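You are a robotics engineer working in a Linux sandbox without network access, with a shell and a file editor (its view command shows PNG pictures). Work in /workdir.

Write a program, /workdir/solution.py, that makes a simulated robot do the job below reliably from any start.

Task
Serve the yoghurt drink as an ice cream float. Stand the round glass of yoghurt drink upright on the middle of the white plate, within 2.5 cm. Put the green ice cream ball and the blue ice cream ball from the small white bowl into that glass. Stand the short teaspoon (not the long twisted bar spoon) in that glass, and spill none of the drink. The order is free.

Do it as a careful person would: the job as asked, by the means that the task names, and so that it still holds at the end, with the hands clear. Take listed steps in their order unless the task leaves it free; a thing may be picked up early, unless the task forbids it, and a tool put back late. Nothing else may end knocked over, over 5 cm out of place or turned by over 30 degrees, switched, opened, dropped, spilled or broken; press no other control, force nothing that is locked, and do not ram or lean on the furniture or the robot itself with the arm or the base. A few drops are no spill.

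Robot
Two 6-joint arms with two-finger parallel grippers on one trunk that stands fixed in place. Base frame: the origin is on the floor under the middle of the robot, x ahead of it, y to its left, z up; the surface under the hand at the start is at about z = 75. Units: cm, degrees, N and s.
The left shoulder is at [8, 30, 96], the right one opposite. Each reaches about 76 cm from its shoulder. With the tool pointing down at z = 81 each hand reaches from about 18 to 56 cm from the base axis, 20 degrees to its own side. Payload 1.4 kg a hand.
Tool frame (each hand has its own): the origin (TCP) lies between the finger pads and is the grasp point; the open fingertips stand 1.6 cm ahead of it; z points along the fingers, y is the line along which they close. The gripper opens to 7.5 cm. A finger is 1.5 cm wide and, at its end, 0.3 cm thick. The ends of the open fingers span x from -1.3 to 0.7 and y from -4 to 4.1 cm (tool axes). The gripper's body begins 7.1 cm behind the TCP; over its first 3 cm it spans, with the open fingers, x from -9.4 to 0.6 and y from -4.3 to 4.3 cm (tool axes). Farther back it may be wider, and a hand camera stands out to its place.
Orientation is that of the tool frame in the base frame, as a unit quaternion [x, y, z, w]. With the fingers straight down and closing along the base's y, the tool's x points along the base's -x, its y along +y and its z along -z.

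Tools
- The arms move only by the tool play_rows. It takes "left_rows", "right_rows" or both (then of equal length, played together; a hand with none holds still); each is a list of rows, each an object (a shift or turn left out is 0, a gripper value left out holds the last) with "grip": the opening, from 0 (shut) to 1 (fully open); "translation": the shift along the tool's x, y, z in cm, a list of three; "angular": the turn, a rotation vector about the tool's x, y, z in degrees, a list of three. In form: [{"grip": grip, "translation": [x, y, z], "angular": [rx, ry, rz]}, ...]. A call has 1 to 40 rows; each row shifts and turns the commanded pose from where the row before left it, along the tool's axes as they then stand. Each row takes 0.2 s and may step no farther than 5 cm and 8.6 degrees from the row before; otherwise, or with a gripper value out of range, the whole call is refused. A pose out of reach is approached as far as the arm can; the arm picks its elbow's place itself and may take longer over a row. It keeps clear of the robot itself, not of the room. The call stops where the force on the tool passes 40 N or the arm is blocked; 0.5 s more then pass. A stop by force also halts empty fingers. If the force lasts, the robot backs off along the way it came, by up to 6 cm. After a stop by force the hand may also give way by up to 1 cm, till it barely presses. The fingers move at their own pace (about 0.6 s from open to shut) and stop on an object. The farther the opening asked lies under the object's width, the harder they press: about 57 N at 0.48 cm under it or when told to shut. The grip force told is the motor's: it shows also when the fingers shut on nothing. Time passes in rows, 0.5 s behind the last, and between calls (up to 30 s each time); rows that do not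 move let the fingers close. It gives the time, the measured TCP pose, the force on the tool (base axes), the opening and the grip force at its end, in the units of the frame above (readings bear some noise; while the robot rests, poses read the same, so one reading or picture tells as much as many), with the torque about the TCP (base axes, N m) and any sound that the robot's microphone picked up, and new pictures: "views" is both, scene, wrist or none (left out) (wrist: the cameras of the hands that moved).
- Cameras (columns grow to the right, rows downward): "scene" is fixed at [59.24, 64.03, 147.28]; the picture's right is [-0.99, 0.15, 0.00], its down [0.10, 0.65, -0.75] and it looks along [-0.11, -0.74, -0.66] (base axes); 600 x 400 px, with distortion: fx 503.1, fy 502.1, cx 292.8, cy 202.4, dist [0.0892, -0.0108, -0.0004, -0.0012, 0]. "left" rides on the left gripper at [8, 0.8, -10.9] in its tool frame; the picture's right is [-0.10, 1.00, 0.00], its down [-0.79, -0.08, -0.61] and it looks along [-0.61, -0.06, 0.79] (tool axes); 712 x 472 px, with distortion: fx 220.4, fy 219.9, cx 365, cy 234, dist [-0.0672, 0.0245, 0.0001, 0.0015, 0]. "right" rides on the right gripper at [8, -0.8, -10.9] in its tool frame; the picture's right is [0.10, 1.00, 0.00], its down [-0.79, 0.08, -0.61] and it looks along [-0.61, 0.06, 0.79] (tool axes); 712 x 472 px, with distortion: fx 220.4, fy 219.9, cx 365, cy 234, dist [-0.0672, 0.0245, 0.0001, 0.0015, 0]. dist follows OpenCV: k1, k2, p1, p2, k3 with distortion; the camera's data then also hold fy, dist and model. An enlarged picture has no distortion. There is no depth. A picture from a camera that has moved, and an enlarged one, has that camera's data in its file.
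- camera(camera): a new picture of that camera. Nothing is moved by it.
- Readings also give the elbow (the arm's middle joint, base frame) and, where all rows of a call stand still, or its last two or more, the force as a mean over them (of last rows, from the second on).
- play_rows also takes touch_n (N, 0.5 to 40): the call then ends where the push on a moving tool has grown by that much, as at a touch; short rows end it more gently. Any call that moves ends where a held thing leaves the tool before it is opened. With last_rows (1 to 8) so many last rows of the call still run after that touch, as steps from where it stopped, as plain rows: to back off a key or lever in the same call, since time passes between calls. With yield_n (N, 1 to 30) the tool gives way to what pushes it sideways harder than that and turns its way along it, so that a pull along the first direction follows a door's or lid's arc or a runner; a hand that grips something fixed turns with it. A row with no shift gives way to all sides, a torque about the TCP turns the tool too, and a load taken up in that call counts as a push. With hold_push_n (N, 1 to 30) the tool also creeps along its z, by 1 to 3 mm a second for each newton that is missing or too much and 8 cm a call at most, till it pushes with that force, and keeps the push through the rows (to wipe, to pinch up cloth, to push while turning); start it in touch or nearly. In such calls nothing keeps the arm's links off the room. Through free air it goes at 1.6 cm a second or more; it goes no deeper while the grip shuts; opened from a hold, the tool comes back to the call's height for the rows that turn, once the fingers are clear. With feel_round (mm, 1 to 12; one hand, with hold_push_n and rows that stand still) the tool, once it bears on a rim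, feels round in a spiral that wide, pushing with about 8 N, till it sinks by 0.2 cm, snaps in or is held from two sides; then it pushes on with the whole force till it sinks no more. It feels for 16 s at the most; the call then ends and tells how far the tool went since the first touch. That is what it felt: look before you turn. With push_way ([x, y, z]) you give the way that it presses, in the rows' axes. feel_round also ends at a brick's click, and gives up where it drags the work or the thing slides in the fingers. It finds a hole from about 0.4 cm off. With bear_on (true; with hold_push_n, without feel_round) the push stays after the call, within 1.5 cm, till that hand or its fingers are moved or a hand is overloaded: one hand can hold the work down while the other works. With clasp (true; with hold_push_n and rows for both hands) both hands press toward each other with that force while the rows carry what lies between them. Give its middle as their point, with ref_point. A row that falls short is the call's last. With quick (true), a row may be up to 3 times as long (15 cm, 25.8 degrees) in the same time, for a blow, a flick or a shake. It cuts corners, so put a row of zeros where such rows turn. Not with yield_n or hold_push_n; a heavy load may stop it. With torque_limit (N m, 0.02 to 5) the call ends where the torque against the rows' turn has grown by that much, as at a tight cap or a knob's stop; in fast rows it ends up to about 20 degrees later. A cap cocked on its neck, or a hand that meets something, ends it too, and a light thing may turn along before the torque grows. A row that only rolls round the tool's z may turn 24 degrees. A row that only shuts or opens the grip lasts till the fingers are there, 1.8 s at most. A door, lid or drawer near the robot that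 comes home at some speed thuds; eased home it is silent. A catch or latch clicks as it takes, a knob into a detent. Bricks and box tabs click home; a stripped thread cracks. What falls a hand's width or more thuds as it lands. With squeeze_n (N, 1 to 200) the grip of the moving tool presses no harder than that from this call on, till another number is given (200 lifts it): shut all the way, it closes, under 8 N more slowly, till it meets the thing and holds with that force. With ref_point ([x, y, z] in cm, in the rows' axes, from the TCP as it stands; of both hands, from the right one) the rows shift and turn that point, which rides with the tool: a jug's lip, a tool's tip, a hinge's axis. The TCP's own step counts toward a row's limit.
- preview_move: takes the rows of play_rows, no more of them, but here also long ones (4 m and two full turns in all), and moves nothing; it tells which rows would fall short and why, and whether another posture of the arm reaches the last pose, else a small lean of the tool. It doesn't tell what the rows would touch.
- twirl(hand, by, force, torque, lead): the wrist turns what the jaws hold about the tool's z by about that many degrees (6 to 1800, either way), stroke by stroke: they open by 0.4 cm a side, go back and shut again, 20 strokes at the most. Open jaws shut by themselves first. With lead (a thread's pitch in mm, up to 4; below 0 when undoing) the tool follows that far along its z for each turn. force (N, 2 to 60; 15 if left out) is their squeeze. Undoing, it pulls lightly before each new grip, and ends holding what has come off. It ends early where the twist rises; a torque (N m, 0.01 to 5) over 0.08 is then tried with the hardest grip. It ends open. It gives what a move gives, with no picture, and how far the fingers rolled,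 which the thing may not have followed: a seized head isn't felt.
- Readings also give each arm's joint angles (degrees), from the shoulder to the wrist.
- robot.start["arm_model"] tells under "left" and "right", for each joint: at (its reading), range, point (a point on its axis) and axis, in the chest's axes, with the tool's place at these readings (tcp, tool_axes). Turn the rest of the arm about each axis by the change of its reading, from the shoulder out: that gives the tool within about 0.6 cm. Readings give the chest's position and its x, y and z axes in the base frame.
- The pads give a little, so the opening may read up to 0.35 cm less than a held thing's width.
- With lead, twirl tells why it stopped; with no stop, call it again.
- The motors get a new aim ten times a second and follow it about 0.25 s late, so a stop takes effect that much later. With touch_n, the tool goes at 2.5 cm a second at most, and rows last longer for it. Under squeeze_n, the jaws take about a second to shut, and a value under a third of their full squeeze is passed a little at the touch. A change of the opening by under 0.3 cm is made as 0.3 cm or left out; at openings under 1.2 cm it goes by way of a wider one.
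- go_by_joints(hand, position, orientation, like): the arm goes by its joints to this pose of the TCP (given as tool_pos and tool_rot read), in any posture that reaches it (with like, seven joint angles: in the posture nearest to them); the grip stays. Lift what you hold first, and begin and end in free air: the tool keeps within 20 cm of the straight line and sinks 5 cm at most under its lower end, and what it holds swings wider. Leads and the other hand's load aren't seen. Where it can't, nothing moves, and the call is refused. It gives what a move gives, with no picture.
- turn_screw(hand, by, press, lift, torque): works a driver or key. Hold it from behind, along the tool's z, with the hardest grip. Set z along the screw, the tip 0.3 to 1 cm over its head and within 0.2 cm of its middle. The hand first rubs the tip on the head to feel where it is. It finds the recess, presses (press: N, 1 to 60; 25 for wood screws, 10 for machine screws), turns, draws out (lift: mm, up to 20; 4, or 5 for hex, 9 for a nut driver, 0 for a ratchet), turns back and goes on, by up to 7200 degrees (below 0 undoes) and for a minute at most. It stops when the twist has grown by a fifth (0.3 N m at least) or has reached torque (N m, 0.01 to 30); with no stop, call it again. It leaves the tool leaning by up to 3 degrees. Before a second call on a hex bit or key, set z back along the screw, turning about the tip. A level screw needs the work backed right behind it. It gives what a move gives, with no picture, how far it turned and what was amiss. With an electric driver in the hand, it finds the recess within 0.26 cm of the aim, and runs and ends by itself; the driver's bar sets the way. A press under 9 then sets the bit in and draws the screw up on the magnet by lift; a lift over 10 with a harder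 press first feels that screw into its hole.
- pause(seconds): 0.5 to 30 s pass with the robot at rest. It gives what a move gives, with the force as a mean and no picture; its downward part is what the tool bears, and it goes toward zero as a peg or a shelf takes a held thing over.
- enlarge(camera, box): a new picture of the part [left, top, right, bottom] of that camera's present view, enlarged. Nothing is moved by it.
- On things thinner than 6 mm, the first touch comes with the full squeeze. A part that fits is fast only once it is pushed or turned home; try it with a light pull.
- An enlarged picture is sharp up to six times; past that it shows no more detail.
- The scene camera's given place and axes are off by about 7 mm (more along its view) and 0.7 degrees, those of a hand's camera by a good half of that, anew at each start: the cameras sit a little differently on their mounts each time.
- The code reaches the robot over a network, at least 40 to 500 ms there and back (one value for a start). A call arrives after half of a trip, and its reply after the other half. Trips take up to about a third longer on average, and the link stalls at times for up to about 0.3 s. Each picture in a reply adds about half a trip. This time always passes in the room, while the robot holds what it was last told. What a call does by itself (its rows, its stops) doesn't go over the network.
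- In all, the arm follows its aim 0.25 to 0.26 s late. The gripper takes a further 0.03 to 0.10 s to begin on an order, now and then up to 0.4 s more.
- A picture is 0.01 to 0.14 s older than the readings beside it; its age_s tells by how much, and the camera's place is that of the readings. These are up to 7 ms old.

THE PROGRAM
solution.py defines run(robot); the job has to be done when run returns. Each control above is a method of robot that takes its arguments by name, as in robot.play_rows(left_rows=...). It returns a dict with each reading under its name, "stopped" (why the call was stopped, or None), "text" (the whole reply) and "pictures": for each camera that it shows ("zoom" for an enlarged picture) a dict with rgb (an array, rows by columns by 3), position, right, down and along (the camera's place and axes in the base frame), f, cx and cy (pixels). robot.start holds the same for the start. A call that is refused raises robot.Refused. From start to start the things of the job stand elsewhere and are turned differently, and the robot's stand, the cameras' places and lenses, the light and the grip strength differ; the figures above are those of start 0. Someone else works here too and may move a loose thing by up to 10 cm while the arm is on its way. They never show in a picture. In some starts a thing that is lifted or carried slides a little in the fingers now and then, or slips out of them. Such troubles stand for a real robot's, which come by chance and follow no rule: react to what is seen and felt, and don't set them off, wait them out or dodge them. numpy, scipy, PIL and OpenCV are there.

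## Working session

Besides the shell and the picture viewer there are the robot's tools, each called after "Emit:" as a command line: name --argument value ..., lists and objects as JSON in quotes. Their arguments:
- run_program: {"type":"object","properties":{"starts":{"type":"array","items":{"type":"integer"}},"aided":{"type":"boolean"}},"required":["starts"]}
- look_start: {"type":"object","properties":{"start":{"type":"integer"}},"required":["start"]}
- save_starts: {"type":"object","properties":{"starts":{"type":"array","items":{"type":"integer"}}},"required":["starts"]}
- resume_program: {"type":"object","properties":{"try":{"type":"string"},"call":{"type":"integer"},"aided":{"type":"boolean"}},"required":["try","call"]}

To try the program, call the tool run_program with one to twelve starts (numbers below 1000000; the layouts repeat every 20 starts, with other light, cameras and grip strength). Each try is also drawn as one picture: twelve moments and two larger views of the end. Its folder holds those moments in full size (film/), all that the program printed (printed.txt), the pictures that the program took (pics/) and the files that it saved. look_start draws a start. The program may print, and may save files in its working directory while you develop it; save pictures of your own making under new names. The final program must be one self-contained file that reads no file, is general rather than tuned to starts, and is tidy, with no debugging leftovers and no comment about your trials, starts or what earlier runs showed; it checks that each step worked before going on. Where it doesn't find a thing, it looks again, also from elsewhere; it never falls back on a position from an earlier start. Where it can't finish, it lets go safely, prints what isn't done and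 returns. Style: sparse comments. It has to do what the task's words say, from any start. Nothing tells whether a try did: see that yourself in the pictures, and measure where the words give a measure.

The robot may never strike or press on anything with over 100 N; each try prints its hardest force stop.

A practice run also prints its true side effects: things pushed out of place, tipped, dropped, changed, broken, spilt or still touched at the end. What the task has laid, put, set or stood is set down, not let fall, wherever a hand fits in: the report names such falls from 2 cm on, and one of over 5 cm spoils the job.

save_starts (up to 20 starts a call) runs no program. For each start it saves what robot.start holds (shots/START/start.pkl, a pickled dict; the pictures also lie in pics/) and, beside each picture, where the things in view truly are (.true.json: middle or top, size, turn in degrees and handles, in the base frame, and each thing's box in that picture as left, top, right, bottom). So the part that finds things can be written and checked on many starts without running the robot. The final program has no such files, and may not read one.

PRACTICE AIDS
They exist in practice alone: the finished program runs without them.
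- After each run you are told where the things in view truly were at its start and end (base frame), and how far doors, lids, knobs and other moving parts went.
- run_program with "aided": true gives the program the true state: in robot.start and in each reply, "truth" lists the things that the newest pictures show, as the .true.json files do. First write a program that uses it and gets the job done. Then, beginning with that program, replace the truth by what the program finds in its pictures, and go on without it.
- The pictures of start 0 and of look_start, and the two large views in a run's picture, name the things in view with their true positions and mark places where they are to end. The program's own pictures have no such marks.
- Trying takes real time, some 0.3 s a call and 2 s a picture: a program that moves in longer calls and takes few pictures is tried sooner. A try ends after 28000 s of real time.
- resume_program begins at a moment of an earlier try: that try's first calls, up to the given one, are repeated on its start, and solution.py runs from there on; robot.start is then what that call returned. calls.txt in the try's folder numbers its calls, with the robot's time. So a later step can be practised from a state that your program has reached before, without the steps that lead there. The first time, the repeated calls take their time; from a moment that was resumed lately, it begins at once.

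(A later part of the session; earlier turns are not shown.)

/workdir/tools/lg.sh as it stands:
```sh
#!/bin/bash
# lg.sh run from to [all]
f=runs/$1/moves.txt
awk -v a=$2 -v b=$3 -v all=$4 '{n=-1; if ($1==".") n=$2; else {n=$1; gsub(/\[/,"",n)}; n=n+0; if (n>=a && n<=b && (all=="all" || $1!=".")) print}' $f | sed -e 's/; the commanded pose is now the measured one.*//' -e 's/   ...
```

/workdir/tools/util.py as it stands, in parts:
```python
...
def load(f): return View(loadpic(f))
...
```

```bash
cd /workdir && ls runs | tr '\n' ' '; echo; for r in $(ls -d runs/*/ | sed 's/_start.*//' | sort -u); do f=$(ls -d ${r}_start* | head -1); echo "$f: $(grep -n -h 'squeeze_n\|BALL_PINCH =\|BALL_PINCH\b\|seize(' $f/solution.py | tr -s ' ' | cut -c1-150 | tr '\n' '|' | cut -c1-700)"; done
```

```text
002_start2 003_start2 004_start3 005_start2 006_start18 007_start18 010_start17 010_start3 010_start4 011_start0 011_start1 011_start11 011_start15 011_start16 011_start19 011_start2 011_start3 011_start4 011_start6 011_start7 011_start9 012_start11 013_start10 013_start11 013_start13 013_start14 013_start19 013_start2 013_start3 013_start5 013_start6 013_start7 013_start8 013_start9 014_start5 015_start11 015_start12 015_start13 015_start14 015_start2 015_start9 
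runs/002_start2: 
runs/003_start2: 
runs/004_start3: 
runs/005_start2: 
runs/006_start18: 209: A.grip(0, squeeze_n=25, rest=3)|
runs/007_start18: 204: A.grip(0, squeeze_n=35, rest=3)|239: A.grip(0, squeeze_n=4, rest=8)|
runs/010_start17: 872: arm.grip(0, wait=3, squeeze_n=35)|1008: arm.grip(0, wait=6, squeeze_n=4)|1106: arm.grip(0, wait=4, squeeze_n=30)|
runs/011_start0: 557: def seize(self, name, squeeze):|558: self.grip(0, wait=5, squeeze_n=squeeze)|869: def seize(self, arm, name, squeeze):|871: arm.seize(name, squeeze)|1019: self.seize(arm, 'glass', 35)|1208: self.seize(arm, colour, 3)|1302: self.seize(arm, 'spoon', 30)|
runs/012_start11: 14: show(robot.play_rows(left_rows=[{'grip': 0}] + [{}] * 5, squeeze_n=S), 'shut')|
runs/013_start10: 580: def seize(self, name, squeeze, widths=(0,)):|584: self.grip(width, wait=5, squeeze_n=squeeze)|924: def seize(self, arm, name, *squeeze):|925: arm.seize(name, *squeeze)|1075: self.seize(arm, 'glass', 35)|1273: arm.grip(BALL_CAGE, wait=2, squeeze_n=6)|1279: self.seize(arm, colour, 6, (2.0, 1.68))|1408: self.seize(arm, 'spoon', 30)|
runs/014_start5: 10: grip(2.75, squeeze_n=200)|
runs/015_start11: 629: def seize(self, name, squeeze, width=0):|633: self.grip(width, wait=5, squeeze_n=squeeze)|896:BALL_IN_HAND, BALL_OPENING, BALL_CAGE, BALL_PINCH = np.array([-0.1, 0, 0.9]), 3.6, 2.75, 1.96|998: options['squeeze_n'] = NO_LIMIT|1002: def seize(self, arm, name, *squeeze):|1003: arm.seize(name, *squeeze)|1156: self.seize(arm, 'glass', 35)|1359: self.seize(arm, colour, NO_LIMIT, BALL_PINCH)|1486: self.seize(arm, 'spoon', 30)|
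```

```bash
cd /workdir && for f in runs/01[0-5]_start*/moves.txt; do awk -v f=$(basename $(dirname $f)) '/at ball/{a=NR} /^    \./ && a && NR<=a+3 { if (match($0,/w=[0-9.]+ [0-9.]+/)) { s=substr($0,RSTART,RLENGTH); split(substr(s,3),v," "); if (v[1]<2.5) {h=($0 ~ /left the tool/)?"HALT":""; out=out" | "$2" "s" "h} } } END{print f, out}' $f; done | cut -c1-250
```

```text
010_start17 
010_start3 
010_start4 
011_start0 
011_start1 
011_start11 
011_start15 
011_start16 
011_start19 
011_start2 
011_start3 
011_start4 
011_start6 
011_start7 
011_start9 
013_start10  | 65 w=1.78 6.0 HALT | 67 w=2.04 2.0  | 79 w=1.81 5.6 HALT | 81 w=2.0 2.4  | 93 w=2.04 2.1  | 94 w=2.04 2.3  | 95 w=2.04 1.8  | 117 w=2.04 1.5  | 118 w=1.85 4.3  | 119 w=1.85 4.5 
013_start11  | 62 w=1.98 3.4 HALT | 64 w=1.98 2.7  | 75 w=1.81 6.4 HALT | 77 w=1.88 4.8  | 89 w=1.81 5.9 HALT | 91 w=2.05 2.0  | 103 w=1.98 0.0 HALT | 105 w=2.01 0.1  | 117 w=1.81 6.0 HALT | 119 w=1.99 0.0  | 131 w=1.96 0.1  | 132 w=1.73 3.6  | 133 w
013_start13  | 64 w=1.77 6.4 HALT | 66 w=1.98 0.2  | 77 w=1.77 5.7 HALT | 79 w=1.98 0.1  | 92 w=2.11 0.1  | 93 w=1.8 0.2  | 109 w=2.01 0.0  | 110 w=1.58 5.5 HALT | 127 w=1.89 0.1  | 128 w=1.61 1.7  | 129 w=1.61 1.9  | 156 w=1.98 0.1  | 157 w=1.8 0.0 
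013_start14  | 62 w=1.87 6.1 HALT | 64 w=1.87 5.0  | 75 w=1.82 6.8 HALT | 77 w=2.02 2.6  | 89 w=1.98 2.7 HALT | 91 w=1.98 3.3  | 103 w=2.03 2.7  | 104 w=2.03 2.4  | 105 w=2.03 2.4  | 131 w=2.05 2.5  | 132 w=2.05 2.2  | 133 w=2.05 2.4 
013_start19  | 67 w=1.8 8.4 HALT | 69 w=2.01 0.1  | 82 w=2.02 2.8  | 83 w=2.02 3.4  | 84 w=2.02 3.2  | 105 w=2.02 0.1  | 106 w=1.67 2.7 HALT | 120 w=2.01 0.0  | 121 w=1.63 0.0 HALT | 137 w=2.07 0.0  | 138 w=1.79 0.0  | 154 w=1.9 0.1  | 155 w=1.6 0.1 
013_start2  | 62 w=1.99 3.4 HALT | 64 w=1.99 3.4  | 76 w=1.99 3.5 HALT | 78 w=1.99 3.4  | 90 w=1.96 2.9 HALT | 92 w=1.98 3.3  | 104 w=1.78 8.2 HALT | 106 w=2.06 2.4  | 119 w=1.88 5.5 HALT | 121 w=1.88 5.7  | 135 w=2.06 2.1  | 136 w=2.06 2.3  | 137 w=
013_start3  | 62 w=1.66 5.9 HALT | 64 w=1.96 0.1  | 77 w=2.0 3.1 HALT | 79 w=2.0 2.6  | 93 w=2.04 0.1  | 94 w=1.7 0.0 HALT | 108 w=2.04 0.0  | 109 w=1.7 0.1  | 133 w=2.0 0.0 HALT | 135 w=2.0 0.1  | 151 w=2.15 0.0  | 152 w=1.74 0.0  | 169 w=2.11 0.0  
013_start5  | 59 w=1.77 5.4 HALT | 61 w=2.04 1.7  | 72 w=1.8 5.5 HALT | 74 w=2.04 2.2  | 87 w=1.98 2.8 HALT | 89 w=1.98 2.3  | 100 w=2.04 2.1  | 101 w=2.04 2.2  | 102 w=2.04 2.1  | 126 w=1.65 3.6 HALT | 128 w=2.01 0.0  | 140 w=2.07 0.1  | 141 w=1.68 
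013_start6  | 64 w=2.05 2.1  | 65 w=2.05 2.0  | 66 w=2.05 2.2  | 89 w=1.79 6.0 HALT | 91 w=2.02 1.9  | 104 w=1.98 1.9 HALT | 106 w=1.98 2.7  | 119 w=1.98 2.5 HALT | 121 w=1.98 2.2  | 133 w=2.18 0.1  | 134 w=1.57 0.0  | 147 w=2.02 0.0 HALT | 149 w=2.0
013_start7  | 61 w=2.03 2.6  | 62 w=2.03 2.2  | 63 w=2.03 2.3  | 88 w=1.84 5.0 HALT | 90 w=1.84 5.4  | 103 w=2.01 0.8 HALT | 105 w=2.02 0.1  | 118 w=2.11 0.1  | 119 w=1.67 5.6 HALT | 132 w=2.01 0.1  | 133 w=1.76 7.1  | 134 w=1.76 7.5 
013_start8  | 63 w=1.98 2.6 HALT | 65 w=1.98 2.9  | 77 w=2.01 2.0 HALT | 79 w=2.01 1.4  | 91 w=1.77 5.8 HALT | 93 w=2.01 1.5  | 106 w=1.98 0.2 HALT | 108 w=1.98 0.1  | 121 w=2.01 1.5 HALT | 123 w=2.01 1.7  | 136 w=2.1 0.0  | 137 w=1.71 3.9 HALT | 150
013_start9  | 66 w=1.91 4.1  | 67 w=1.91 3.9  | 68 w=1.91 4.1  | 95 w=2.01 0.1  | 96 w=1.62 0.1  | 109 w=1.82 5.3 HALT | 111 w=1.82 5.4  | 122 w=1.91 3.3 HALT | 124 w=1.91 3.7  | 135 w=2.05 0.0 HALT | 137 w=2.05 0.1 
015_start11  | 57 w=1.86 5.6 HALT | 59 w=1.86 4.5  | 60 w=1.86 5.1  | 85 w=1.84 5.0 HALT | 87 w=1.84 4.9  | 88 w=1.84 5.8 
015_start12  | 68 w=1.86 4.1 HALT | 70 w=1.86 4.0  | 71 w=1.86 4.0  | 97 w=1.75 5.5 HALT | 111 w=2.01 0.1  | 124 w=2.01 0.0  | 137 w=1.98 0.0  | 150 w=1.94 0.2  | 164 w=1.98 0.0  | 178 w=1.98 0.1 
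015_start13  | 65 w=1.92 3.6 HALT | 67 w=1.92 3.5  | 68 w=1.92 3.9  | 94 w=1.92 3.7 HALT | 96 w=1.92 4.5  | 97 w=1.92 3.9 
015_start14  | 60 w=1.96 3.8 HALT | 62 w=1.96 3.4  | 63 w=1.96 4.1  | 88 w=1.98 3.5  | 89 w=1.98 4.1  | 90 w=1.98 4.1 
015_start2  | 63 w=1.89 4.8 HALT | 65 w=1.89 4.9  | 66 w=1.89 4.7  | 89 w=1.84 6.0 HALT | 91 w=1.84 5.8  | 92 w=1.84 6.0 
015_start9  | 64 w=1.85 5.1 HALT | 66 w=1.85 5.0  | 67 w=1.85 5.1  | 93 w=1.91 4.6 HALT | 95 w=1.91 3.5  | 96 w=1.91 4.0 
```

```bash
cd /workdir && for f in runs/011_start*/moves.txt runs/010_start*/moves.txt; do awk -v f=$(basename $(dirname $f)) '/^    \./ { if (match($0,/w=[0-9.]+ [0-9.]+/)) { s=substr($0,RSTART,RLENGTH); split(substr(s,3),v," "); if (v[1]<2.5 && last>2.5 && $3=="r") {h=($0 ~ /left the tool/)?"HALT":""; out=out" | "$2" "s" "h; nx=1} else if (nx) {out=out" > "s; nx=0}; last=v[1] } } END{print f, out}' $f; done | cut -c1-250; cat runs/014_start5/solution.py | head -30; cat runs/014_start5/printed.txt | cut -c1-200 | head -60
```

```text
011_start0  | 62 w=1.82 6.0  > w=1.82 5.8 | 84 w=2.02 3.0  > w=2.02 1.9
011_start1  | 58 w=1.83 5.8  > w=1.83 6.3 | 83 w=1.7 6.3  > w=1.7 6.9 | 111 w=0.08 58.4  > w=0.08 58.7
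011_start11  | 58 w=1.82 5.9  > w=1.82 5.5 | 82 w=1.84 5.4  > w=1.84 5.8 | 111 w=0.55 33.7  > w=0.55 33.9
011_start15  | 62 w=2.06 1.8  > w=2.06 1.7 | 87 w=1.78 7.4  > w=1.78 6.5
011_start16  | 63 w=2.12 2.4  > w=1.97 3.5 | 85 w=1.93 4.4  > w=1.93 4.9
011_start19  | 61 w=2.06 2.2  > w=2.06 2.5 | 83 w=2.06 2.8  > w=2.06 2.9
011_start2  | 104 w=2.07 2.5  > w=2.07 2.7 | 196 w=0.73 40.1  > w=0.0 46.0
011_start3  | 57 w=1.74 5.8  > w=1.74 5.6 | 82 w=1.81 5.0  > w=1.81 5.1
011_start4  | 60 w=2.02 2.2  > w=2.02 2.1 | 88 w=1.95 3.5  > w=1.95 3.3
011_start6  | 61 w=2.05 1.5  > w=1.5 5.2 | 84 w=2.05 2.5  > w=2.02 2.4
011_start7  | 58 w=2.08 1.3  > w=1.53 5.1 | 80 w=2.07 2.0  > w=2.07 1.6
011_start9  | 70 w=0.0 0.1  > w=0.0 0.1 | 79 w=0.0 0.1  > w=7.46 0.1
010_start17  | 63 w=1.88 6.2  > w=1.88 7.0 | 84 w=1.95 4.7  > w=1.95 4.3
010_start3  | 61 w=1.81 5.5  > w=1.81 5.3 | 86 w=1.74 6.0  > w=1.74 5.7
010_start4  | 58 w=1.81 5.1  > w=1.81 5.3 | 86 w=1.9 3.6  > w=1.92 4.6
def run(robot):
    def play(tag, rows, **kw):
        r = robot.play_rows(right_rows=rows, **kw)
        print(tag, r['right_gripper_width'], r['right_finger_force'], r['right_tool_pos'], r['stopped'])
        return r
    def grip(w, n=3, **kw):
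        return play(f'grip {w}', [{'grip': w / 7.5}] + [{}] * n, **kw)
    def move(dz, n):
        return play(f'move {dz}', [{'translation': [0, 0, dz / n]}] * n)
    grip(2.75, squeeze_n=200)
    move(0.6, 2)
    for w in (1.98, 1.98, 1.95, 1.92, 1.98):
        grip(w)
        move(-4, 6)
        move(4, 8)
        grip(2.75)
    grip(1.95)
    move(-4, 6)
    move(4, 8)
    grip(2.75)
    move(-10, 10)
grip 2.75 2.73 0.0 [33.23, -25.5, 78.17] None
move 0.6 2.73 0.0 [33.3, -25.44, 77.69] None
grip 1.98 1.98 2.6 [33.26, -25.44, 77.64] stopped in row 3 (right hand): the held thing left the tool; the commanded pose is now the measured one
move -4 1.98 2.8 [32.73, -25.75, 81.15] None
move 4 1.98 2.9 [33.56, -25.46, 77.99] None
grip 2.75 2.79 0.1 [33.48, -25.47, 77.95] None
grip 1.98 2.04 2.1 [33.42, -25.4, 77.92] None
move -4 2.04 2.5 [32.77, -25.73, 81.24] None
move 4 2.04 2.0 [33.49, -25.46, 77.95] None
grip 2.75 2.73 0.1 [33.44, -25.45, 77.92] None
grip 1.95 1.98 2.7 [33.46, -25.43, 77.88] None
move -4 1.98 2.3 [32.72, -25.76, 81.34] None
move 4 1.98 2.9 [33.52, -25.45, 78.08] None
grip 2.75 2.79 0.1 [33.42, -25.42, 77.93] None
grip 1.92 1.95 3.4 [33.41, -25.45, 77.92] None
move -4 1.95 3.4 [32.72, -25.8, 81.3] None
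move 4 1.95 3.5 [33.48, -25.45, 78.06] None
grip 2.75 2.73 0.1 [33.35, -25.48, 77.88] None
grip 1.98 1.98 2.7 [33.43, -25.45, 77.88] stopped in row 4 (right hand): the held thing left the tool; the commanded pose is now the measured one
move -4 1.98 2.8 [32.93, -25.78, 81.45] None
move 4 1.98 2.8 [33.78, -25.37, 78.16] None
grip 2.75 2.79 0.0 [33.66, -25.42, 78.09] None
grip 1.95 1.86 5.0 [33.58, -25.44, 78.06] stopped in row 4 (right hand): the held thing left the tool; the commanded pose is now the measured one
move -4 1.86 4.4 [33.03, -25.77, 81.69] None
move 4 1.86 4.3 [33.89, -25.43, 78.43] None
grip 2.75 2.76 0.1 [33.73, -25.4, 78.28] None
move -10 2.76 0.0 [32.78, -26.23, 87.62] None
```

```bash
cd /workdir && W=200 tools/lg.sh 015_start14 58 61 all; cat > solution.py <<'EOF'
def run(robot):
    def play(rows, **kw):
        r = robot.play_rows(right_rows=rows, **kw)
        return f"{r['right_gripper_width']:.2f}/{r['right_finger_force']:.1f}{'H' + r['stopped'][15] if r['stopped'] else ''}"
    def g(w):
        return {'grip': w / 7.5}
    for name, calls in (('two calls 2.4 2.08', [[g(2.4)], [g(2.08)]]),
                        ('one row 2.1', [[g(2.1)]]),
                        ('ramp rows 2.42 2.1', [[g(2.42), {}, g(2.1)]]),
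                        ('six rows 2.1', [[g(2.1)] + [{}] * 5]),
                        ('two calls six rows 2.38 2.04', [[g(2.38)], [g(2.04)] + [{}] * 5]),
                        ('one row 2.02', [[g(2.02)]])):
        out = []
        for k in range(7):
            out.append(' '.join(play(rows) for rows in calls))
            play([g(2.75), {}])
        print(name, '|', ' | '.join(out))
EOF
```

```text
 . 58 r n=2 p=[ 32.85 -31.27 77.87] lag=[0.2 0.17 0.18] [-0.1 -0.2 0.1] F=[1.2, -0.8, 0.3] w=2.81 0.1 
 . 59 r n=2 p=[ 32.92 -31.19 77.47] lag=[0.27 0.25 0.24] [ 0. -0.4 0.2] F=[-3.1, -0.6, 2.5] w=2.81 0.1 
[59 90s] at ball [ 0.13 -0.01 0.07]
 . 60 r n=6 p=[ 32.81 -31.25 77.41] lag=[0.16 0.19 0.18] [-0. -0.2 0.2] F=[-2.1, 0.5, 0.4] w=1.96 3.8 stopped in row 3 (right hand): the held thing left the tool
```

Emit:
resume_program --try "015_start14" --call 59 --aided true

```text
start 14: the program ran to its end; ended at 214 s after 98 calls; force stops 0; side effects: ball green broken; ball bowl is still touched; picture: runs/016_start14/film.png
truly, at the start (base frame, cm): round glass middle [70.2, -10.9, 79.6], turned -90.0 degrees; side plate middle [27.4, -4.3, 76.0], turned 16.0 degrees; green ice cream ball middle [33.0, -31.0, 76.7], turned -90.0 degrees; blue ice cream ball middle [35.0, -27.0, 76.7], turned -90.0 degrees; teaspoon middle [24.2, 15.3, 75.7], turned -152.0 degrees; glass top [70.2, -10.9, 75.4], turned -90.0 degrees; small bowl middle [34.0, -29.0, 77.3], turned -90.0 degrees; mug middle [42.0, 29.5, 79.7], turned 110.0 degrees; paper straw middle [42.3, 48.1, 85.8], turned -84.0 degrees; tall glass middle [44.0, 40.0, 82.5], turned -90.0 degrees; paper straw middle [43.5, 48.5, 85.8], turned -50.0 degrees; paper straw middle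 [44.3, 49.1, 85.8], turned -37.0 degrees; paper straw middle [44.7, 49.8, 85.8], turned -26.0 degrees; paper straw middle [39.5, 53.0, 85.8], turned 145.0 degrees; paper straw middle [45.0, 50.7, 85.8], turned -14.0 degrees; paper straw middle [40.2, 53.6, 85.8], turned 134.0 degrees
truly, at the end (base frame, cm): round glass middle [27.7, -4.4, 80.2], turned -23.0 degrees; side plate middle [27.4, -4.3, 76.0], turned 16.0 degrees; green ice cream ball middle [33.0, -31.0, 76.5], turned -90.0 degrees; blue ice cream ball middle [35.0, -27.0, 76.7], turned -90.0 degrees; teaspoon middle [24.2, 15.3, 75.7], turned -152.0 degrees; glass top [27.7, -4.4, 76.0], turned -23.0 degrees; small bowl middle [34.0, -29.0, 77.3], turned -90.0 degrees; paper straw middle [39.5, 53.0, 85.8], turned 145.0 degrees; paper straw middle [40.2, 53.6, 85.8], turned 134.0 degrees; paper straw middle [42.3, 48.1, 85.8], turned -84.0 degrees; paper straw middle [43.5, 48.5, 85.8], turned -50.0 degrees; paper straw middle [44.2, 53.2, 85.8], turned 48.0 degrees; paper straw middle [44.3, 49.1, 85.8], turned -37.0 degrees; paper straw middle [44.7, 49.8, 85.8], turned -26.0 degrees; bar spoon middle [38.0, -55.0, 75.4], turned -90.0 degrees; paper straw middle [44.8, 52.1, 85.8], turned 15.0 degrees
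two calls 2.4 2.08 | 2.39/0.1 1.96/3.8H1 | 2.36/0.0 2.11/1.7 | 2.39/0.1 2.05/2.3H1 | 2.45/0.1 2.09/2.4H1 | 2.39/0.2 2.11/0.0H1 | 2.39/0.1 2.09/0.0 | 2.39/0.0 2.09/0.0
one row 2.1 | 2.09/0.0 | 2.09/0.2 | 2.09/0.0 | 2.09/0.0 | 2.09/0.1 | 2.09/0.1 | 2.09/0.1
ramp rows 2.42 2.1 | 2.09/0.0 | 2.09/0.1 | 2.09/0.0 | 2.09/0.0 | 2.09/0.2 | 2.09/0.1 | 2.09/0.0
six rows 2.1 | 2.09/0.1 | 2.09/0.2 | 2.09/0.1 | 2.09/0.0 | 2.09/0.1 | 2.09/0.0 | 2.09/0.1
two calls six rows 2.38 2.04 | 2.39/0.0 2.00/0.1 | 2.39/0.2 2.00/0.0 | 2.39/0.1 2.00/0.0 | 2.39/0.0 2.09/0.2 | 2.39/0.0 2.09/0.1 | 2.39/0.0 2.09/0.0 | 2.39/0.2 2.09/0.0
one row 2.02 | 2.00/0.0 | 2.00/0.1 | 2.00/0.2 | 2.00/0.0 | 2.00/0.1 | 2.00/0.0 | 2.00/0.1
```

```bash
cd /workdir; cat > solution.py <<'EOF'
def run(robot):
    def play(rows, **kw):
        r = robot.play_rows(right_rows=rows, **kw)
        return f"{r['right_gripper_width']:.2f}/{r['right_finger_force']:.1f}{'H' + r['stopped'][15] if r['stopped'] else ''}"
    def g(w, dz=0):
        return {'grip': w / 7.5, 'translation': [0, 0, dz]}
    for name, calls in (('one row 2.25', [[g(2.25)]]),
                        ('one row 2.17', [[g(2.17)]]),
                        ('moving row 2.17', [[g(2.17, 0.02), g(2.17, -0.02)]]),
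                        ('moving row 2.1', [[g(2.1, 0.02), g(2.1, -0.02)]]),
                        ('one row 2.1', [[g(2.1)]])):
        out = []
        for k in range(12):
            out.append(' '.join(play(rows) for rows in calls))
            play([g(2.75)])
        print(name, '|', ' | '.join(out))
EOF
```

```text
(no output)
```

Emit:
resume_program --try "015_start14" --call 59

```text
start 14: the program ran to its end; ended at 216 s after 120 calls; force stops 0; side effects: ball green broken; ball bowl is still touched; picture: runs/017_start14/film.png
truly, at the start (base frame, cm): round glass middle [70.2, -10.9, 79.6], turned -90.0 degrees; side plate middle [27.4, -4.3, 76.0], turned 16.0 degrees; green ice cream ball middle [33.0, -31.0, 76.7], turned -90.0 degrees; blue ice cream ball middle [35.0, -27.0, 76.7], turned -90.0 degrees; teaspoon middle [24.2, 15.3, 75.7], turned -152.0 degrees; glass top [70.2, -10.9, 75.4], turned -90.0 degrees; small bowl middle [34.0, -29.0, 77.3], turned -90.0 degrees; mug middle [42.0, 29.5, 79.7], turned 110.0 degrees; paper straw middle [42.3, 48.1, 85.8], turned -84.0 degrees; tall glass middle [44.0, 40.0, 82.5], turned -90.0 degrees; paper straw middle [43.5, 48.5, 85.8], turned -50.0 degrees; paper straw middle [44.3, 49.1, 85.8], turned -37.0 degrees; paper straw middle [44.7, 49.8, 85.8], turned -26.0 degrees; paper straw middle [39.5, 53.0, 85.8], turned 145.0 degrees; paper straw middle [45.0, 50.7, 85.8], turned -14.0 degrees; paper straw middle [40.2, 53.6, 85.8], turned 134.0 degrees
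truly, at the end (base frame, cm): round glass middle [27.7, -4.4, 80.2], turned -23.0 degrees; side plate middle [27.4, -4.3, 76.0], turned 16.0 degrees; green ice cream ball middle [32.8, -31.1, 76.5], turned -92.0 degrees; blue ice cream ball middle [34.9, -27.1, 76.7], turned -90.0 degrees; teaspoon middle [24.2, 15.3, 75.7], turned -152.0 degrees; small bowl middle [33.7, -29.1, 77.3], turned -92.0 degrees; paper straw middle [39.5, 53.0, 85.8], turned 145.0 degrees; paper straw middle [40.2, 53.6, 85.8], turned 134.0 degrees; paper straw middle [42.3, 48.1, 85.8], turned -84.0 degrees; paper straw middle [43.5, 48.5, 85.8], turned -50.0 degrees; paper straw middle [44.2, 53.2, 85.8], turned 48.0 degrees; paper straw middle [44.3, 49.1, 85.8], turned -37.0 degrees; bar spoon middle [38.0, -55.0, 75.4], turned -90.0 degrees; paper straw middle [44.7, 49.8, 85.8], turned -26.0 degrees; paper straw middle [44.8, 52.1, 85.8], turned 15.0 degrees; paper straw middle [45.0, 50.7, 85.8], turned -14.0 degrees
one row 2.25 | 2.21/1.2 | 2.23/0.6 | 2.23/0.7 | 2.25/0.8 | 2.27/0.1 | 2.30/0.1 | 2.29/0.1 | 2.29/0.0 | 2.29/0.2 | 2.29/0.1 | 2.29/0.1 | 2.29/0.0
one row 2.17 | 2.18/0.1 | 2.18/0.0 | 2.18/0.1 | 2.18/0.0 | 2.18/0.2 | 2.18/0.0 | 2.18/0.1 | 2.18/0.1 | 2.18/0.1 | 2.18/0.1 | 2.18/0.0 | 2.18/0.1
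moving row 2.17 | 2.18/0.0 | 2.16/0.1 | 2.16/0.0 | 2.16/0.0 | 2.16/0.0 | 2.16/0.0 | 2.14/0.0 | 2.14/0.1 | 2.14/0.0 | 2.14/0.0 | 2.14/0.1 | 2.14/0.1
moving row 2.1 | 2.14/0.0 | 2.14/0.2 | 2.12/0.0 | 2.12/0.1 | 2.12/0.0 | 2.12/0.0 | 2.12/0.2 | 2.12/0.1 | 2.12/0.0 | 2.12/0.1 | 2.12/0.0 | 2.12/0.1
one row 2.1 | 2.12/0.0 | 2.12/0.0 | 2.12/0.1 | 2.12/0.1 | 2.12/0.1 | 2.12/0.1 | 2.12/0.1 | 2.12/0.1 | 2.12/0.1 | 2.12/0.0 | 2.12/0.0 | 2.12/0.1
```

```bash
cd /workdir && awk '{if (p!="") printf "%s:%.1f ", $1, $2-p; p=$2}' runs/017_start14/calls.txt | tr ' ' '\n' | tail -n 122 | head -40 | tr '\n' ' '; echo; awk '{if (p!="") printf "%s:%.1f ", $1, $2-p; p=$2}' runs/016_start14/calls.txt | tr ' ' '\n' | tail -n 100 | head -30 | tr '\n' ' '; echo; head -3 runs/017_start14/calls.txt; ls runs/017_start14/film; python3 - <<'EOF'
import json
for t in json.load(open('/workdir/shots/14/pics/000_right.true.json'))['things']:
    if 'ball' in t['name']: print(t)
EOF
grep -h "TRUE green\|TRUE blue" runs/015_start12/moves.txt | head
```

```text
58:1.1 59:1.0 60:1.1 61:1.0 62:0.9 63:1.0 64:1.1 65:1.0 66:1.1 67:1.0 68:1.1 69:1.0 70:1.4 71:1.1 72:1.0 73:0.9 74:1.0 75:1.0 76:0.9 77:1.0 78:1.1 79:0.8 80:0.9 81:1.0 82:1.0 83:0.9 84:1.0 85:1.1 86:1.0 87:1.1 88:1.0 89:1.1 90:1.0 91:1.1 92:1.0 93:1.0 94:0.9 95:1.1 96:1.0 97:1.1 
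58:1.1 59:1.0 60:1.4 61:1.1 62:1.2 63:1.4 64:1.3 65:1.3 66:1.3 67:1.1 68:1.3 69:1.3 70:1.2 71:1.3 72:1.3 73:1.2 74:1.0 75:1.3 76:0.9 77:1.2 78:0.9 79:1.3 80:1.3 81:1.0 82:1.1 83:1.2 84:1.3 85:1.0 86:1.3 87:1.0 
1 2.9 s play_rows
2 5.5 s play_rows
3 5.7 s camera
00_89s.png
01_100s.png
02_105s.png
03_117s.png
04_123s.png
05_137s.png
06_145s.png
07_163s.png
08_172s.png
09_192s.png
10_203s.png
11_216s.png
{'name': 'green ice cream ball', 'centre': [33.0, -31.0, 76.7], 'size': [2.4, 2.4, 2.4], 'yaw': -90.0, 'tilt': 0, 'foot_top_z': [75.5, 77.9], 'box': [324, 133, 339, 150]}
{'name': 'blue ice cream ball', 'centre': [35.0, -27.0, 76.7], 'size': [2.4, 2.4, 2.4], 'yaw': -90.0, 'tilt': 0, 'foot_top_z': [75.5, 77.9], 'box': [348, 148, 363, 163]}
[72 132s]    TRUE green [26.9, 7.4, 89.6] yaw -95.0 tilt 18 [88.0, 91.2]
[77 138s]    TRUE green [26.7, 7.7, 86.4] yaw -95.0 tilt 18 [84.8, 88.0]
[80 142s]    TRUE green [26.7, 7.7, 82.9] yaw -95.0 tilt 18 [81.3, 84.5]
```

```bash
cd /workdir && cat > solution.py <<'EOF'
import numpy as np
def run(robot):
    def play(rows, **kw):
        r = robot.play_rows(right_rows=rows, **kw)
        return r
    def g(w, dz=0):
        return {'grip': w / 7.5, 'translation': [0, 0, dz]}
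    def s(r):
        return f"{r['right_gripper_width']:.2f}/{r['right_finger_force']:.1f}"
    sign = 1
    for w0 in (2.8, 3.5, 4.5, 5.5, 6.5, 7.5):
        out = []
        for k in range(9):
            t0 = play([g(w0)])['time']
            sign = -sign
            r = play([g(2.2, 0.1 * sign)])
            out.append(f"{r['time'] - t0:.2f}:" + s(r))
        print(w0, '|', ' '.join(out))
    print(r['text'])
EOF
```

```text
(no output)
```

Emit:
run_program --starts '[14]' --aided true

```text
start 14: the program ran to its end; ended at 123 s after 108 calls; force stops 0; side effects: none; picture: runs/018_start14/film.png
truly, at the start (base frame, cm): round glass middle [70.2, -10.9, 79.6], turned -90.0 degrees; side plate middle [27.4, -4.3, 76.0], turned 16.0 degrees; green ice cream ball middle [33.0, -31.0, 76.7], turned -90.0 degrees; blue ice cream ball middle [35.0, -27.0, 76.7], turned -90.0 degrees; teaspoon middle [24.2, 15.3, 75.7], turned -152.0 degrees; glass top [70.2, -10.9, 75.4], turned -90.0 degrees; small bowl middle [34.0, -29.0, 77.3], turned -90.0 degrees; mug middle [42.0, 29.5, 79.7], turned 110.0 degrees; paper straw middle [42.3, 48.1, 85.8], turned -84.0 degrees; tall glass middle [44.0, 40.0, 82.5], turned -90.0 degrees; paper straw middle [43.5, 48.5, 85.8], turned -50.0 degrees; paper straw middle [44.3, 49.1, 85.8], turned -37.0 degrees; paper straw middle [44.7, 49.8, 85.8], turned -26.0 degrees; paper straw middle [39.5, 53.0, 85.8], turned 145.0 degrees; paper straw middle [45.0, 50.7, 85.8], turned -14.0 degrees; paper straw middle [40.2, 53.6, 85.8], turned 134.0 degrees
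truly, at the end (base frame, cm): round glass middle [70.2, -10.9, 79.6], turned -90.0 degrees; side plate middle [27.4, -4.3, 76.0], turned 16.0 degrees; green ice cream ball middle [33.0, -31.0, 76.7], turned -90.0 degrees; blue ice cream ball middle [35.0, -27.0, 76.7], turned -90.0 degrees; teaspoon middle [24.2, 15.3, 75.7], turned -152.0 degrees; small bowl middle [34.0, -29.0, 77.3], turned -90.0 degrees; mug middle [42.0, 29.5, 79.7], turned 110.0 degrees; paper straw middle [42.3, 48.1, 85.8], turned -84.0 degrees; tall glass middle [44.0, 40.0, 82.5], turned -90.0 degrees; paper straw middle [43.5, 48.5, 85.8], turned -50.0 degrees; paper straw middle [44.3, 49.1, 85.8], turned -37.0 degrees; paper straw middle [44.7, 49.8, 85.8], turned -26.0 degrees; paper straw middle [39.5, 53.0, 85.8], turned 145.0 degrees; paper straw middle [45.0, 50.7, 85.8], turned -14.0 degrees; paper straw middle [40.2, 53.6, 85.8], turned 134.0 degrees; paper straw middle [44.8, 52.1, 85.8], turned 15.0 degrees
2.8 | 1.30:2.23/0.0 1.40:2.23/0.1 0.90:2.23/0.1 1.30:2.23/0.1 1.30:2.23/0.0 0.80:2.23/0.1 0.80:2.23/0.1 1.40:2.23/0.1 0.90:2.23/0.1
3.5 | 0.90:2.23/0.0 0.90:2.23/0.1 0.90:2.23/0.0 0.90:2.23/0.1 1.30:2.23/0.1 1.30:2.23/0.0 1.30:2.23/0.1 1.30:2.23/0.1 1.30:2.23/0.0
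4.5 | 1.30:2.23/0.1 0.80:2.23/0.0 0.80:2.23/0.1 0.90:2.23/0.0 0.90:2.23/0.0 0.90:2.23/0.0 1.40:2.23/0.0 0.90:2.23/0.0 1.40:2.23/0.0
5.5 | 0.90:2.23/0.1 1.30:2.23/0.1 1.30:2.23/0.1 1.30:2.23/0.1 1.30:2.23/0.0 1.30:2.23/0.0 1.30:2.23/0.1 1.30:2.23/0.0 0.80:2.23/0.1
6.5 | 1.30:2.21/0.1 0.90:2.14/0.1 1.40:2.18/0.1 0.90:2.25/0.2 1.40:2.18/0.0 0.90:2.14/0.1 1.40:2.23/0.0 1.40:2.14/0.0 1.40:2.20/0.1
7.5 | 1.40:2.23/0.0 1.30:2.20/0.0 0.90:2.21/0.1 1.30:2.16/0.1 1.30:2.20/0.0 1.30:2.21/0.0 1.30:2.21/0.0 1.30:2.18/0.2 1.30:2.14/0.0
time: 122.9
left_tool_pos: [30.61, 29.81, 103.2]
left_tool_rot: [0.004, 1.0, -0.004, 0.001]
left_wrist_force: [0.1, -0.9, -0.3]
left_ft_torque: [-0.01, 0.03, 0.02]
left_gripper_width: 7.51
left_finger_force: 0.2
left_joint angles: [0.2, 4.9, 0.0, 87.6, 87.5, 89.6, -0.2]
left_elbow: [10.22, 30.02, 122.31]
right_tool_pos: [29.33, -26.32, 103.25]
right_tool_rot: [0.001, 1.0, 0.003, -0.002]
right_wrist_force: [0.9, -0.8, 0.4]
right_ft_torque: [0.03, -0.01, 0.03]
right_gripper_width: 2.14
right_finger_force: 0.0
right_joint angles: [7.4, 2.8, 0.0, 89.8, 87.6, 89.7, 7.4]
right_elbow: [9.29, -29.61, 122.41]
right joints allow a turn about the tool's z of: [100.0, -120.0]
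chest position: [-0.0, -0.01, 95.99]
chest axes: [[1.0, 0.0, 0.0], [0.0, 1.0, 0.0], [0.0, 0.0, 1.0]]
```

```bash
cd /workdir && cat > solution.py <<'EOF'
def run(robot):
    T = [0]
    def play(rows, **kw):
        r = robot.play_rows(right_rows=rows, **kw)
        dt, T[0] = r['time'] - T[0], r['time']
        z = [t for t in r.get('truth', []) if t['name'].startswith('green')]
        return f"{r['right_gripper_width']:.2f}/{r['right_finger_force']:.1f}/{dt:.1f}{'H' + r['stopped'][15] if r['stopped'] else ''}", z[0] if z else None
    def g(w, dz=0):
        return {'grip': w / 7.5, 'translation': [0, 0, dz]}
    play([g(2.75, -0.25), {}])
    for w in (2.26, 2.2, 2.14, 2.08):
        out = []
        for k in range(12):
            out.append(play([g(w)])[0])
            s, t = play([g(2.75)], views='wrist')
            if t['size'][0] < 2.35 or t['centre'][2] < 76.65:
                print(w, '|', ' '.join(out), 'BROKE', s, t)
                return
        print(w, '|', ' '.join(out))
EOF
```

```text
(no output)
```

Emit:
resume_program --try "015_start14" --call 59 --aided true

```text
start 14: the program ran to its end; ended at 117 s after 15 calls; force stops 0; side effects: ball green broken; ball bowl is still touched; picture: runs/019_start14/film.png
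truly, at the start (base frame, cm): round glass middle [70.2, -10.9, 79.6], turned -90.0 degrees; side plate middle [27.4, -4.3, 76.0], turned 16.0 degrees; green ice cream ball middle [33.0, -31.0, 76.7], turned -90.0 degrees; blue ice cream ball middle [35.0, -27.0, 76.7], turned -90.0 degrees; teaspoon middle [24.2, 15.3, 75.7], turned -152.0 degrees; glass top [70.2, -10.9, 75.4], turned -90.0 degrees; small bowl middle [34.0, -29.0, 77.3], turned -90.0 degrees; mug middle [42.0, 29.5, 79.7], turned 110.0 degrees; paper straw middle [42.3, 48.1, 85.8], turned -84.0 degrees; tall glass middle [44.0, 40.0, 82.5], turned -90.0 degrees; paper straw middle [43.5, 48.5, 85.8], turned -50.0 degrees; paper straw middle [44.3, 49.1, 85.8], turned -37.0 degrees; paper straw middle [44.7, 49.8, 85.8], turned -26.0 degrees; paper straw middle [39.5, 53.0, 85.8], turned 145.0 degrees; paper straw middle [45.0, 50.7, 85.8], turned -14.0 degrees; paper straw middle [40.2, 53.6, 85.8], turned 134.0 degrees
truly, at the end (base frame, cm): round glass middle [27.7, -4.4, 80.2], turned -23.0 degrees; side plate middle [27.4, -4.3, 76.0], turned 16.0 degrees; green ice cream ball middle [32.8, -31.1, 76.5], turned -90.0 degrees; blue ice cream ball middle [35.0, -27.0, 76.7], turned -90.0 degrees; teaspoon middle [24.2, 15.3, 75.7], turned -152.0 degrees; small bowl middle [33.9, -29.1, 77.3], turned -91.0 degrees; paper straw middle [39.5, 53.0, 85.8], turned 145.0 degrees; paper straw middle [40.2, 53.6, 85.8], turned 134.0 degrees; paper straw middle [42.3, 48.1, 85.8], turned -84.0 degrees; paper straw middle [43.5, 48.5, 85.8], turned -50.0 degrees; paper straw middle [44.2, 53.2, 85.8], turned 48.0 degrees; paper straw middle [44.3, 49.1, 85.8], turned -37.0 degrees; paper straw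 middle [44.7, 49.8, 85.8], turned -26.0 degrees; bar spoon middle [38.0, -55.0, 75.4], turned -90.0 degrees; paper straw middle [44.8, 52.1, 85.8], turned 15.0 degrees; paper straw middle [45.0, 50.7, 85.8], turned -14.0 degrees
2.26 | 2.36/0.1/1.8 2.27/0.2/1.2 2.29/0.1/5.7 2.29/0.3/5.7 2.05/2.2/0.9 2.27/0.6/1.2 2.29/0.1/1.5 BROKE 2.79/0.0/1.0 {'name': 'green ice cream ball', 'centre': [32.8, -31.1, 76.5], 'size': [2.4, 2.4, 2.4], 'yaw': -90.0, 'tilt': 3, 'foot_top_z': [75.3, 77.8]}
```

```bash
cd /workdir && tail -16 runs/019_start14/calls.txt | tr '\n' ';'; cat > solution.py <<'EOF'
def run(robot):
    T = [0]
    def play(rows, **kw):
        r = robot.play_rows(right_rows=rows, **kw)
        dt, T[0] = r['time'] - T[0], r['time']
        z = [t for t in r.get('truth', []) if t['name'].startswith('green')]
        return f"{r['right_gripper_width']:.2f}/{r['right_finger_force']:.1f}/{dt:.1f}{'H' + r['stopped'][15] if r['stopped'] else ''}", z[0] if z else None, r
    def g(w, dz=0):
        return {'grip': w / 7.5, 'translation': [0, 0, dz]}
    r = play([g(2.75, -0.4), g(2.75, -0.4), {}])[2]
    print(r['right_tool_pos'])
    for name, w in (('moving', 2.15), ('moving', 2.05), ('still', 2.15), ('still', 2.05)):
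        out = []
        for k in range(12):
            out.append(play([g(w, 0.03), g(w, -0.03)] if name == 'moving' else [g(w)])[0])
            s, t, r = play([g(2.75)], views='wrist')
            if t['centre'][2] < 76.65:
                print(name, w, '|', ' '.join(out), 'BROKE', s, t, r['right_tool_pos'])
                return
        print(name, w, '|', ' '.join(out), r['right_tool_pos'])
EOF
```

```text
59 90.3 s play_rows;60 91.4 s play_rows;61 93.2 s play_rows;62 94.5 s play_rows;63 95.7 s play_rows;64 96.7 s play_rows;65 102.4 s play_rows;66 103.3 s play_rows;67 109.0 s play_rows;68 110.1 s play_rows;69 111.0 s play_rows;70 111.8 s play_rows;71 113.0 s play_rows;72 114.0 s play_rows;73 115.5 s play_rows;74 116.5 s play_rows;
```

Emit:
resume_program --try "015_start14" --call 59 --aided true

```text
start 14: the program ran to its end; ended at 126 s after 31 calls; force stops 0; side effects: ball green broken; picture: runs/020_start14/film.png
truly, at the start (base frame, cm): round glass middle [70.2, -10.9, 79.6], turned -90.0 degrees; side plate middle [27.4, -4.3, 76.0], turned 16.0 degrees; green ice cream ball middle [33.0, -31.0, 76.7], turned -90.0 degrees; blue ice cream ball middle [35.0, -27.0, 76.7], turned -90.0 degrees; teaspoon middle [24.2, 15.3, 75.7], turned -152.0 degrees; glass top [70.2, -10.9, 75.4], turned -90.0 degrees; small bowl middle [34.0, -29.0, 77.3], turned -90.0 degrees; mug middle [42.0, 29.5, 79.7], turned 110.0 degrees; paper straw middle [42.3, 48.1, 85.8], turned -84.0 degrees; tall glass middle [44.0, 40.0, 82.5], turned -90.0 degrees; paper straw middle [43.5, 48.5, 85.8], turned -50.0 degrees; paper straw middle [44.3, 49.1, 85.8], turned -37.0 degrees; paper straw middle [44.7, 49.8, 85.8], turned -26.0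 degrees; paper straw middle [39.5, 53.0, 85.8], turned 145.0 degrees; paper straw middle [45.0, 50.7, 85.8], turned -14.0 degrees; paper straw middle [40.2, 53.6, 85.8], turned 134.0 degrees
truly, at the end (base frame, cm): round glass middle [27.7, -4.4, 80.2], turned -23.0 degrees; side plate middle [27.4, -4.3, 76.0], turned 16.0 degrees; green ice cream ball middle [32.7, -31.1, 76.5], turned -90.0 degrees; blue ice cream ball middle [35.0, -27.0, 76.7], turned -90.0 degrees; teaspoon middle [24.2, 15.3, 75.7], turned -152.0 degrees; small bowl middle [33.9, -29.0, 77.3], turned -90.0 degrees; paper straw middle [39.5, 53.0, 85.8], turned 145.0 degrees; paper straw middle [40.2, 53.6, 85.8], turned 134.0 degrees; paper straw middle [42.3, 48.1, 85.8], turned -84.0 degrees; paper straw middle [43.5, 48.5, 85.8], turned -50.0 degrees; paper straw middle [44.2, 53.2, 85.8], turned 48.0 degrees; paper straw middle [44.3, 49.1, 85.8], turned -37.0 degrees; paper straw middle [44.7, 49.8, 85.8], turned -26.0 degrees; bar spoon middle [38.0, -55.0, 75.4], turned -90.0 degrees; paper straw middle [44.8, 52.1, 85.8], turned 15.0 degrees; paper straw middle [45.0, 50.7, 85.8], turned -14.0 degrees
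[32.61, -31.33, 77.66]
moving 2.15 | 2.02/2.9/1.4 2.14/1.4/1.2H2 2.18/1.2/1.3 2.02/2.2/1.1H2 2.14/1.2/1.2H2 2.18/1.2/1.3 2.00/3.1/1.1H2 2.02/2.7/1.5 2.14/1.9/1.2H2 2.18/1.4/1.4 2.00/2.9/1.5 2.12/1.6/1.1H2 [32.57, -31.29, 77.73]
moving 2.05 | 2.07/2.0/1.1 1.96/3.4/1.1H2 1.67/3.9/1.3H2 BROKE 2.74/0.1/0.8 {'name': 'green ice cream ball', 'centre': [32.7, -31.1, 76.4], 'size': [2.4, 2.4, 2.4], 'yaw': -90.0, 'tilt': 1, 'foot_top_z': [75.2, 77.7]} [32.57, -31.31, 77.73]
```

```bash
cd /workdir && cat > solution.py <<'EOF'
def run(robot):
    T = [0]
    def play(rows, **kw):
        r = robot.play_rows(right_rows=rows, **kw)
        dt, T[0] = r['time'] - T[0], r['time']
        z = [t for t in r.get('truth', []) if t['name'].startswith('green')]
        return f"{r['right_gripper_width']:.2f}/{r['right_finger_force']:.1f}{'H' + r['stopped'][15] if r['stopped'] else ''}", z[0] if z else None, r
    def g(w, dz=0):
        return {'grip': w / 7.5, 'translation': [0, 0, dz]}
    r = play([g(2.75, -0.4), g(2.75, -0.4), {}])[2]
    print(r['right_tool_pos'])
    for squeeze in (1, 1.5):
        out = []
        for k in range(22):
            w0 = (2.75, 2.85, 2.95, 3.3)[k % 4]
            s, t, r = play([g(w0)], views='wrist')
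            if t['centre'][2] < 76.65:
                print(squeeze, '|', ' '.join(out), 'BROKE', s, t, r['right_tool_pos'])
                return
            out.append(play([g(0)] + [{}] * 3, squeeze_n=squeeze)[0] + '>' + play([{}] * 8)[0])
        print(squeeze, '|', ' '.join(out), r['right_tool_pos'])
EOF
```

```text
(no output)
```

Emit:
resume_program --try "015_start14" --call 59 --aided true

```text
start 14: the program ran to its end; ended at 225 s after 77 calls; force stops 0; side effects: ball green broken; picture: runs/021_start14/film.png
truly, at the start (base frame, cm): round glass middle [70.2, -10.9, 79.6], turned -90.0 degrees; side plate middle [27.4, -4.3, 76.0], turned 16.0 degrees; green ice cream ball middle [33.0, -31.0, 76.7], turned -90.0 degrees; blue ice cream ball middle [35.0, -27.0, 76.7], turned -90.0 degrees; teaspoon middle [24.2, 15.3, 75.7], turned -152.0 degrees; glass top [70.2, -10.9, 75.4], turned -90.0 degrees; small bowl middle [34.0, -29.0, 77.3], turned -90.0 degrees; mug middle [42.0, 29.5, 79.7], turned 110.0 degrees; paper straw middle [42.3, 48.1, 85.8], turned -84.0 degrees; tall glass middle [44.0, 40.0, 82.5], turned -90.0 degrees; paper straw middle [43.5, 48.5, 85.8], turned -50.0 degrees; paper straw middle [44.3, 49.1, 85.8], turned -37.0 degrees; paper straw middle [44.7, 49.8, 85.8], turned -26.0 degrees; paper straw middle [39.5, 53.0, 85.8], turned 145.0 degrees; paper straw middle [45.0, 50.7, 85.8], turned -14.0 degrees; paper straw middle [40.2, 53.6, 85.8], turned 134.0 degrees
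truly, at the end (base frame, cm): round glass middle [27.7, -4.4, 80.2], turned -23.0 degrees; side plate middle [27.4, -4.3, 76.0], turned 16.0 degrees; green ice cream ball middle [33.3, -31.3, 76.4], turned -98.0 degrees; blue ice cream ball middle [35.0, -27.0, 76.7], turned -90.0 degrees; teaspoon middle [24.2, 15.3, 75.7], turned -152.0 degrees; small bowl middle [33.9, -29.1, 77.3], turned -91.0 degrees; paper straw middle [39.5, 53.0, 85.8], turned 145.0 degrees; paper straw middle [40.2, 53.6, 85.8], turned 134.0 degrees; paper straw middle [42.3, 48.1, 85.8], turned -84.0 degrees; paper straw middle [43.5, 48.5, 85.8], turned -50.0 degrees; paper straw middle [44.2, 53.2, 85.8], turned 48.0 degrees; paper straw middle [44.3, 49.1, 85.8], turned -37.0 degrees; bar spoon middle [38.0, -55.0, 75.4], turned -90.0 degrees; paper straw middle [44.7, 49.8, 85.8], turned -26.0 degrees; paper straw middle [44.8, 52.1, 85.8], turned 15.0 degrees; paper straw middle [45.0, 50.7, 85.8], turned -14.0 degrees
[32.61, -31.33, 77.66]
1 | 2.12/1.5>2.12/1.9 2.23/0.8>2.23/1.1 2.09/2.0>2.09/2.3 2.12/1.7>2.12/1.0 2.00/3.0>2.00/3.1 2.20/0.7>2.20/0.9 2.21/0.9>2.21/1.3 2.14/1.6>2.14/1.9 2.18/0.9>2.18/1.7 2.20/1.4>2.20/1.2 2.12/1.7>2.12/0.9 2.07/1.7>2.07/2.0 2.11/1.7>2.11/2.2 2.21/0.9>2.21/0.9 2.07/2.0>2.07/2.3 2.11/1.8>2.11/1.6 2.14/1.6>2.14/1.3 2.25/0.6>2.25/0.4 1.94/4.0>1.94/4.3 2.09/2.0>2.09/1.9 2.12/1.4>2.12/1.5 2.14/1.6>2.14/1.3 [32.66, -31.39, 77.96]
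1.5 | 2.09/1.4>2.09/1.9 2.21/0.7>2.21/1.1 1.69/13.6>0.94/0.9 BROKE 3.33/0.1 {'name': 'green ice cream ball', 'centre': [33.3, -31.3, 76.4], 'size': [2.4, 2.4, 2.4], 'yaw': -98.0, 'tilt': 36, 'foot_top_z': [74.5, 78.3]} [32.79, -31.48, 78.38]
```

```bash
cd /workdir && awk '{if (p!="") printf "%.1f ", $2-p; p=$2}' runs/021_start14/calls.txt | tr ' ' '\n' | tail -n 76 | paste - - - | awk '{printf "%s ", $2}'; echo; cat > solution.py <<'EOF'
def run(robot):
    def play(rows, **kw):
        r = robot.play_rows(right_rows=rows, **kw)
        return f"{r['right_gripper_width']:.2f}/{r['right_finger_force']:.1f}{'H' if r['stopped'] else ''}", r
    def g(w, dz=0):
        return {'grip': w / 7.5, 'translation': [0, 0, dz]}
    play([g(2.75, -0.35), g(2.75, -0.35), {}])
    for name, rows, squeeze in (('C2 squeeze 1 to 2.15', [g(2.15), {}, {}], 1), ('C1 moving 2.2', [g(2.2, 0.03), g(2.2, -0.03)], 200)):
        out, empty = [], 0
        for k in range(45):
            play([g((2.75, 2.85, 2.95)[k % 3])], squeeze_n=squeeze)
            s, r = play(rows)
            out.append(s)
            empty = empty + 1 if r['right_finger_force'] < 0.35 else 0
            if empty > 3:
                print(name, '|', ' '.join(out), 'BROKE')
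                return
        print(name, '|', ' '.join(out), r['right_tool_pos'])
EOF
```

```text
2.0 1.9 1.9 2.3 1.7 2.0 1.9 2.3 1.9 2.0 2.1 2.4 1.9 1.9 1.9 2.2 1.9 1.9 2.4 2.4 2.0 1.9 1.9 1.9 2.4  
```

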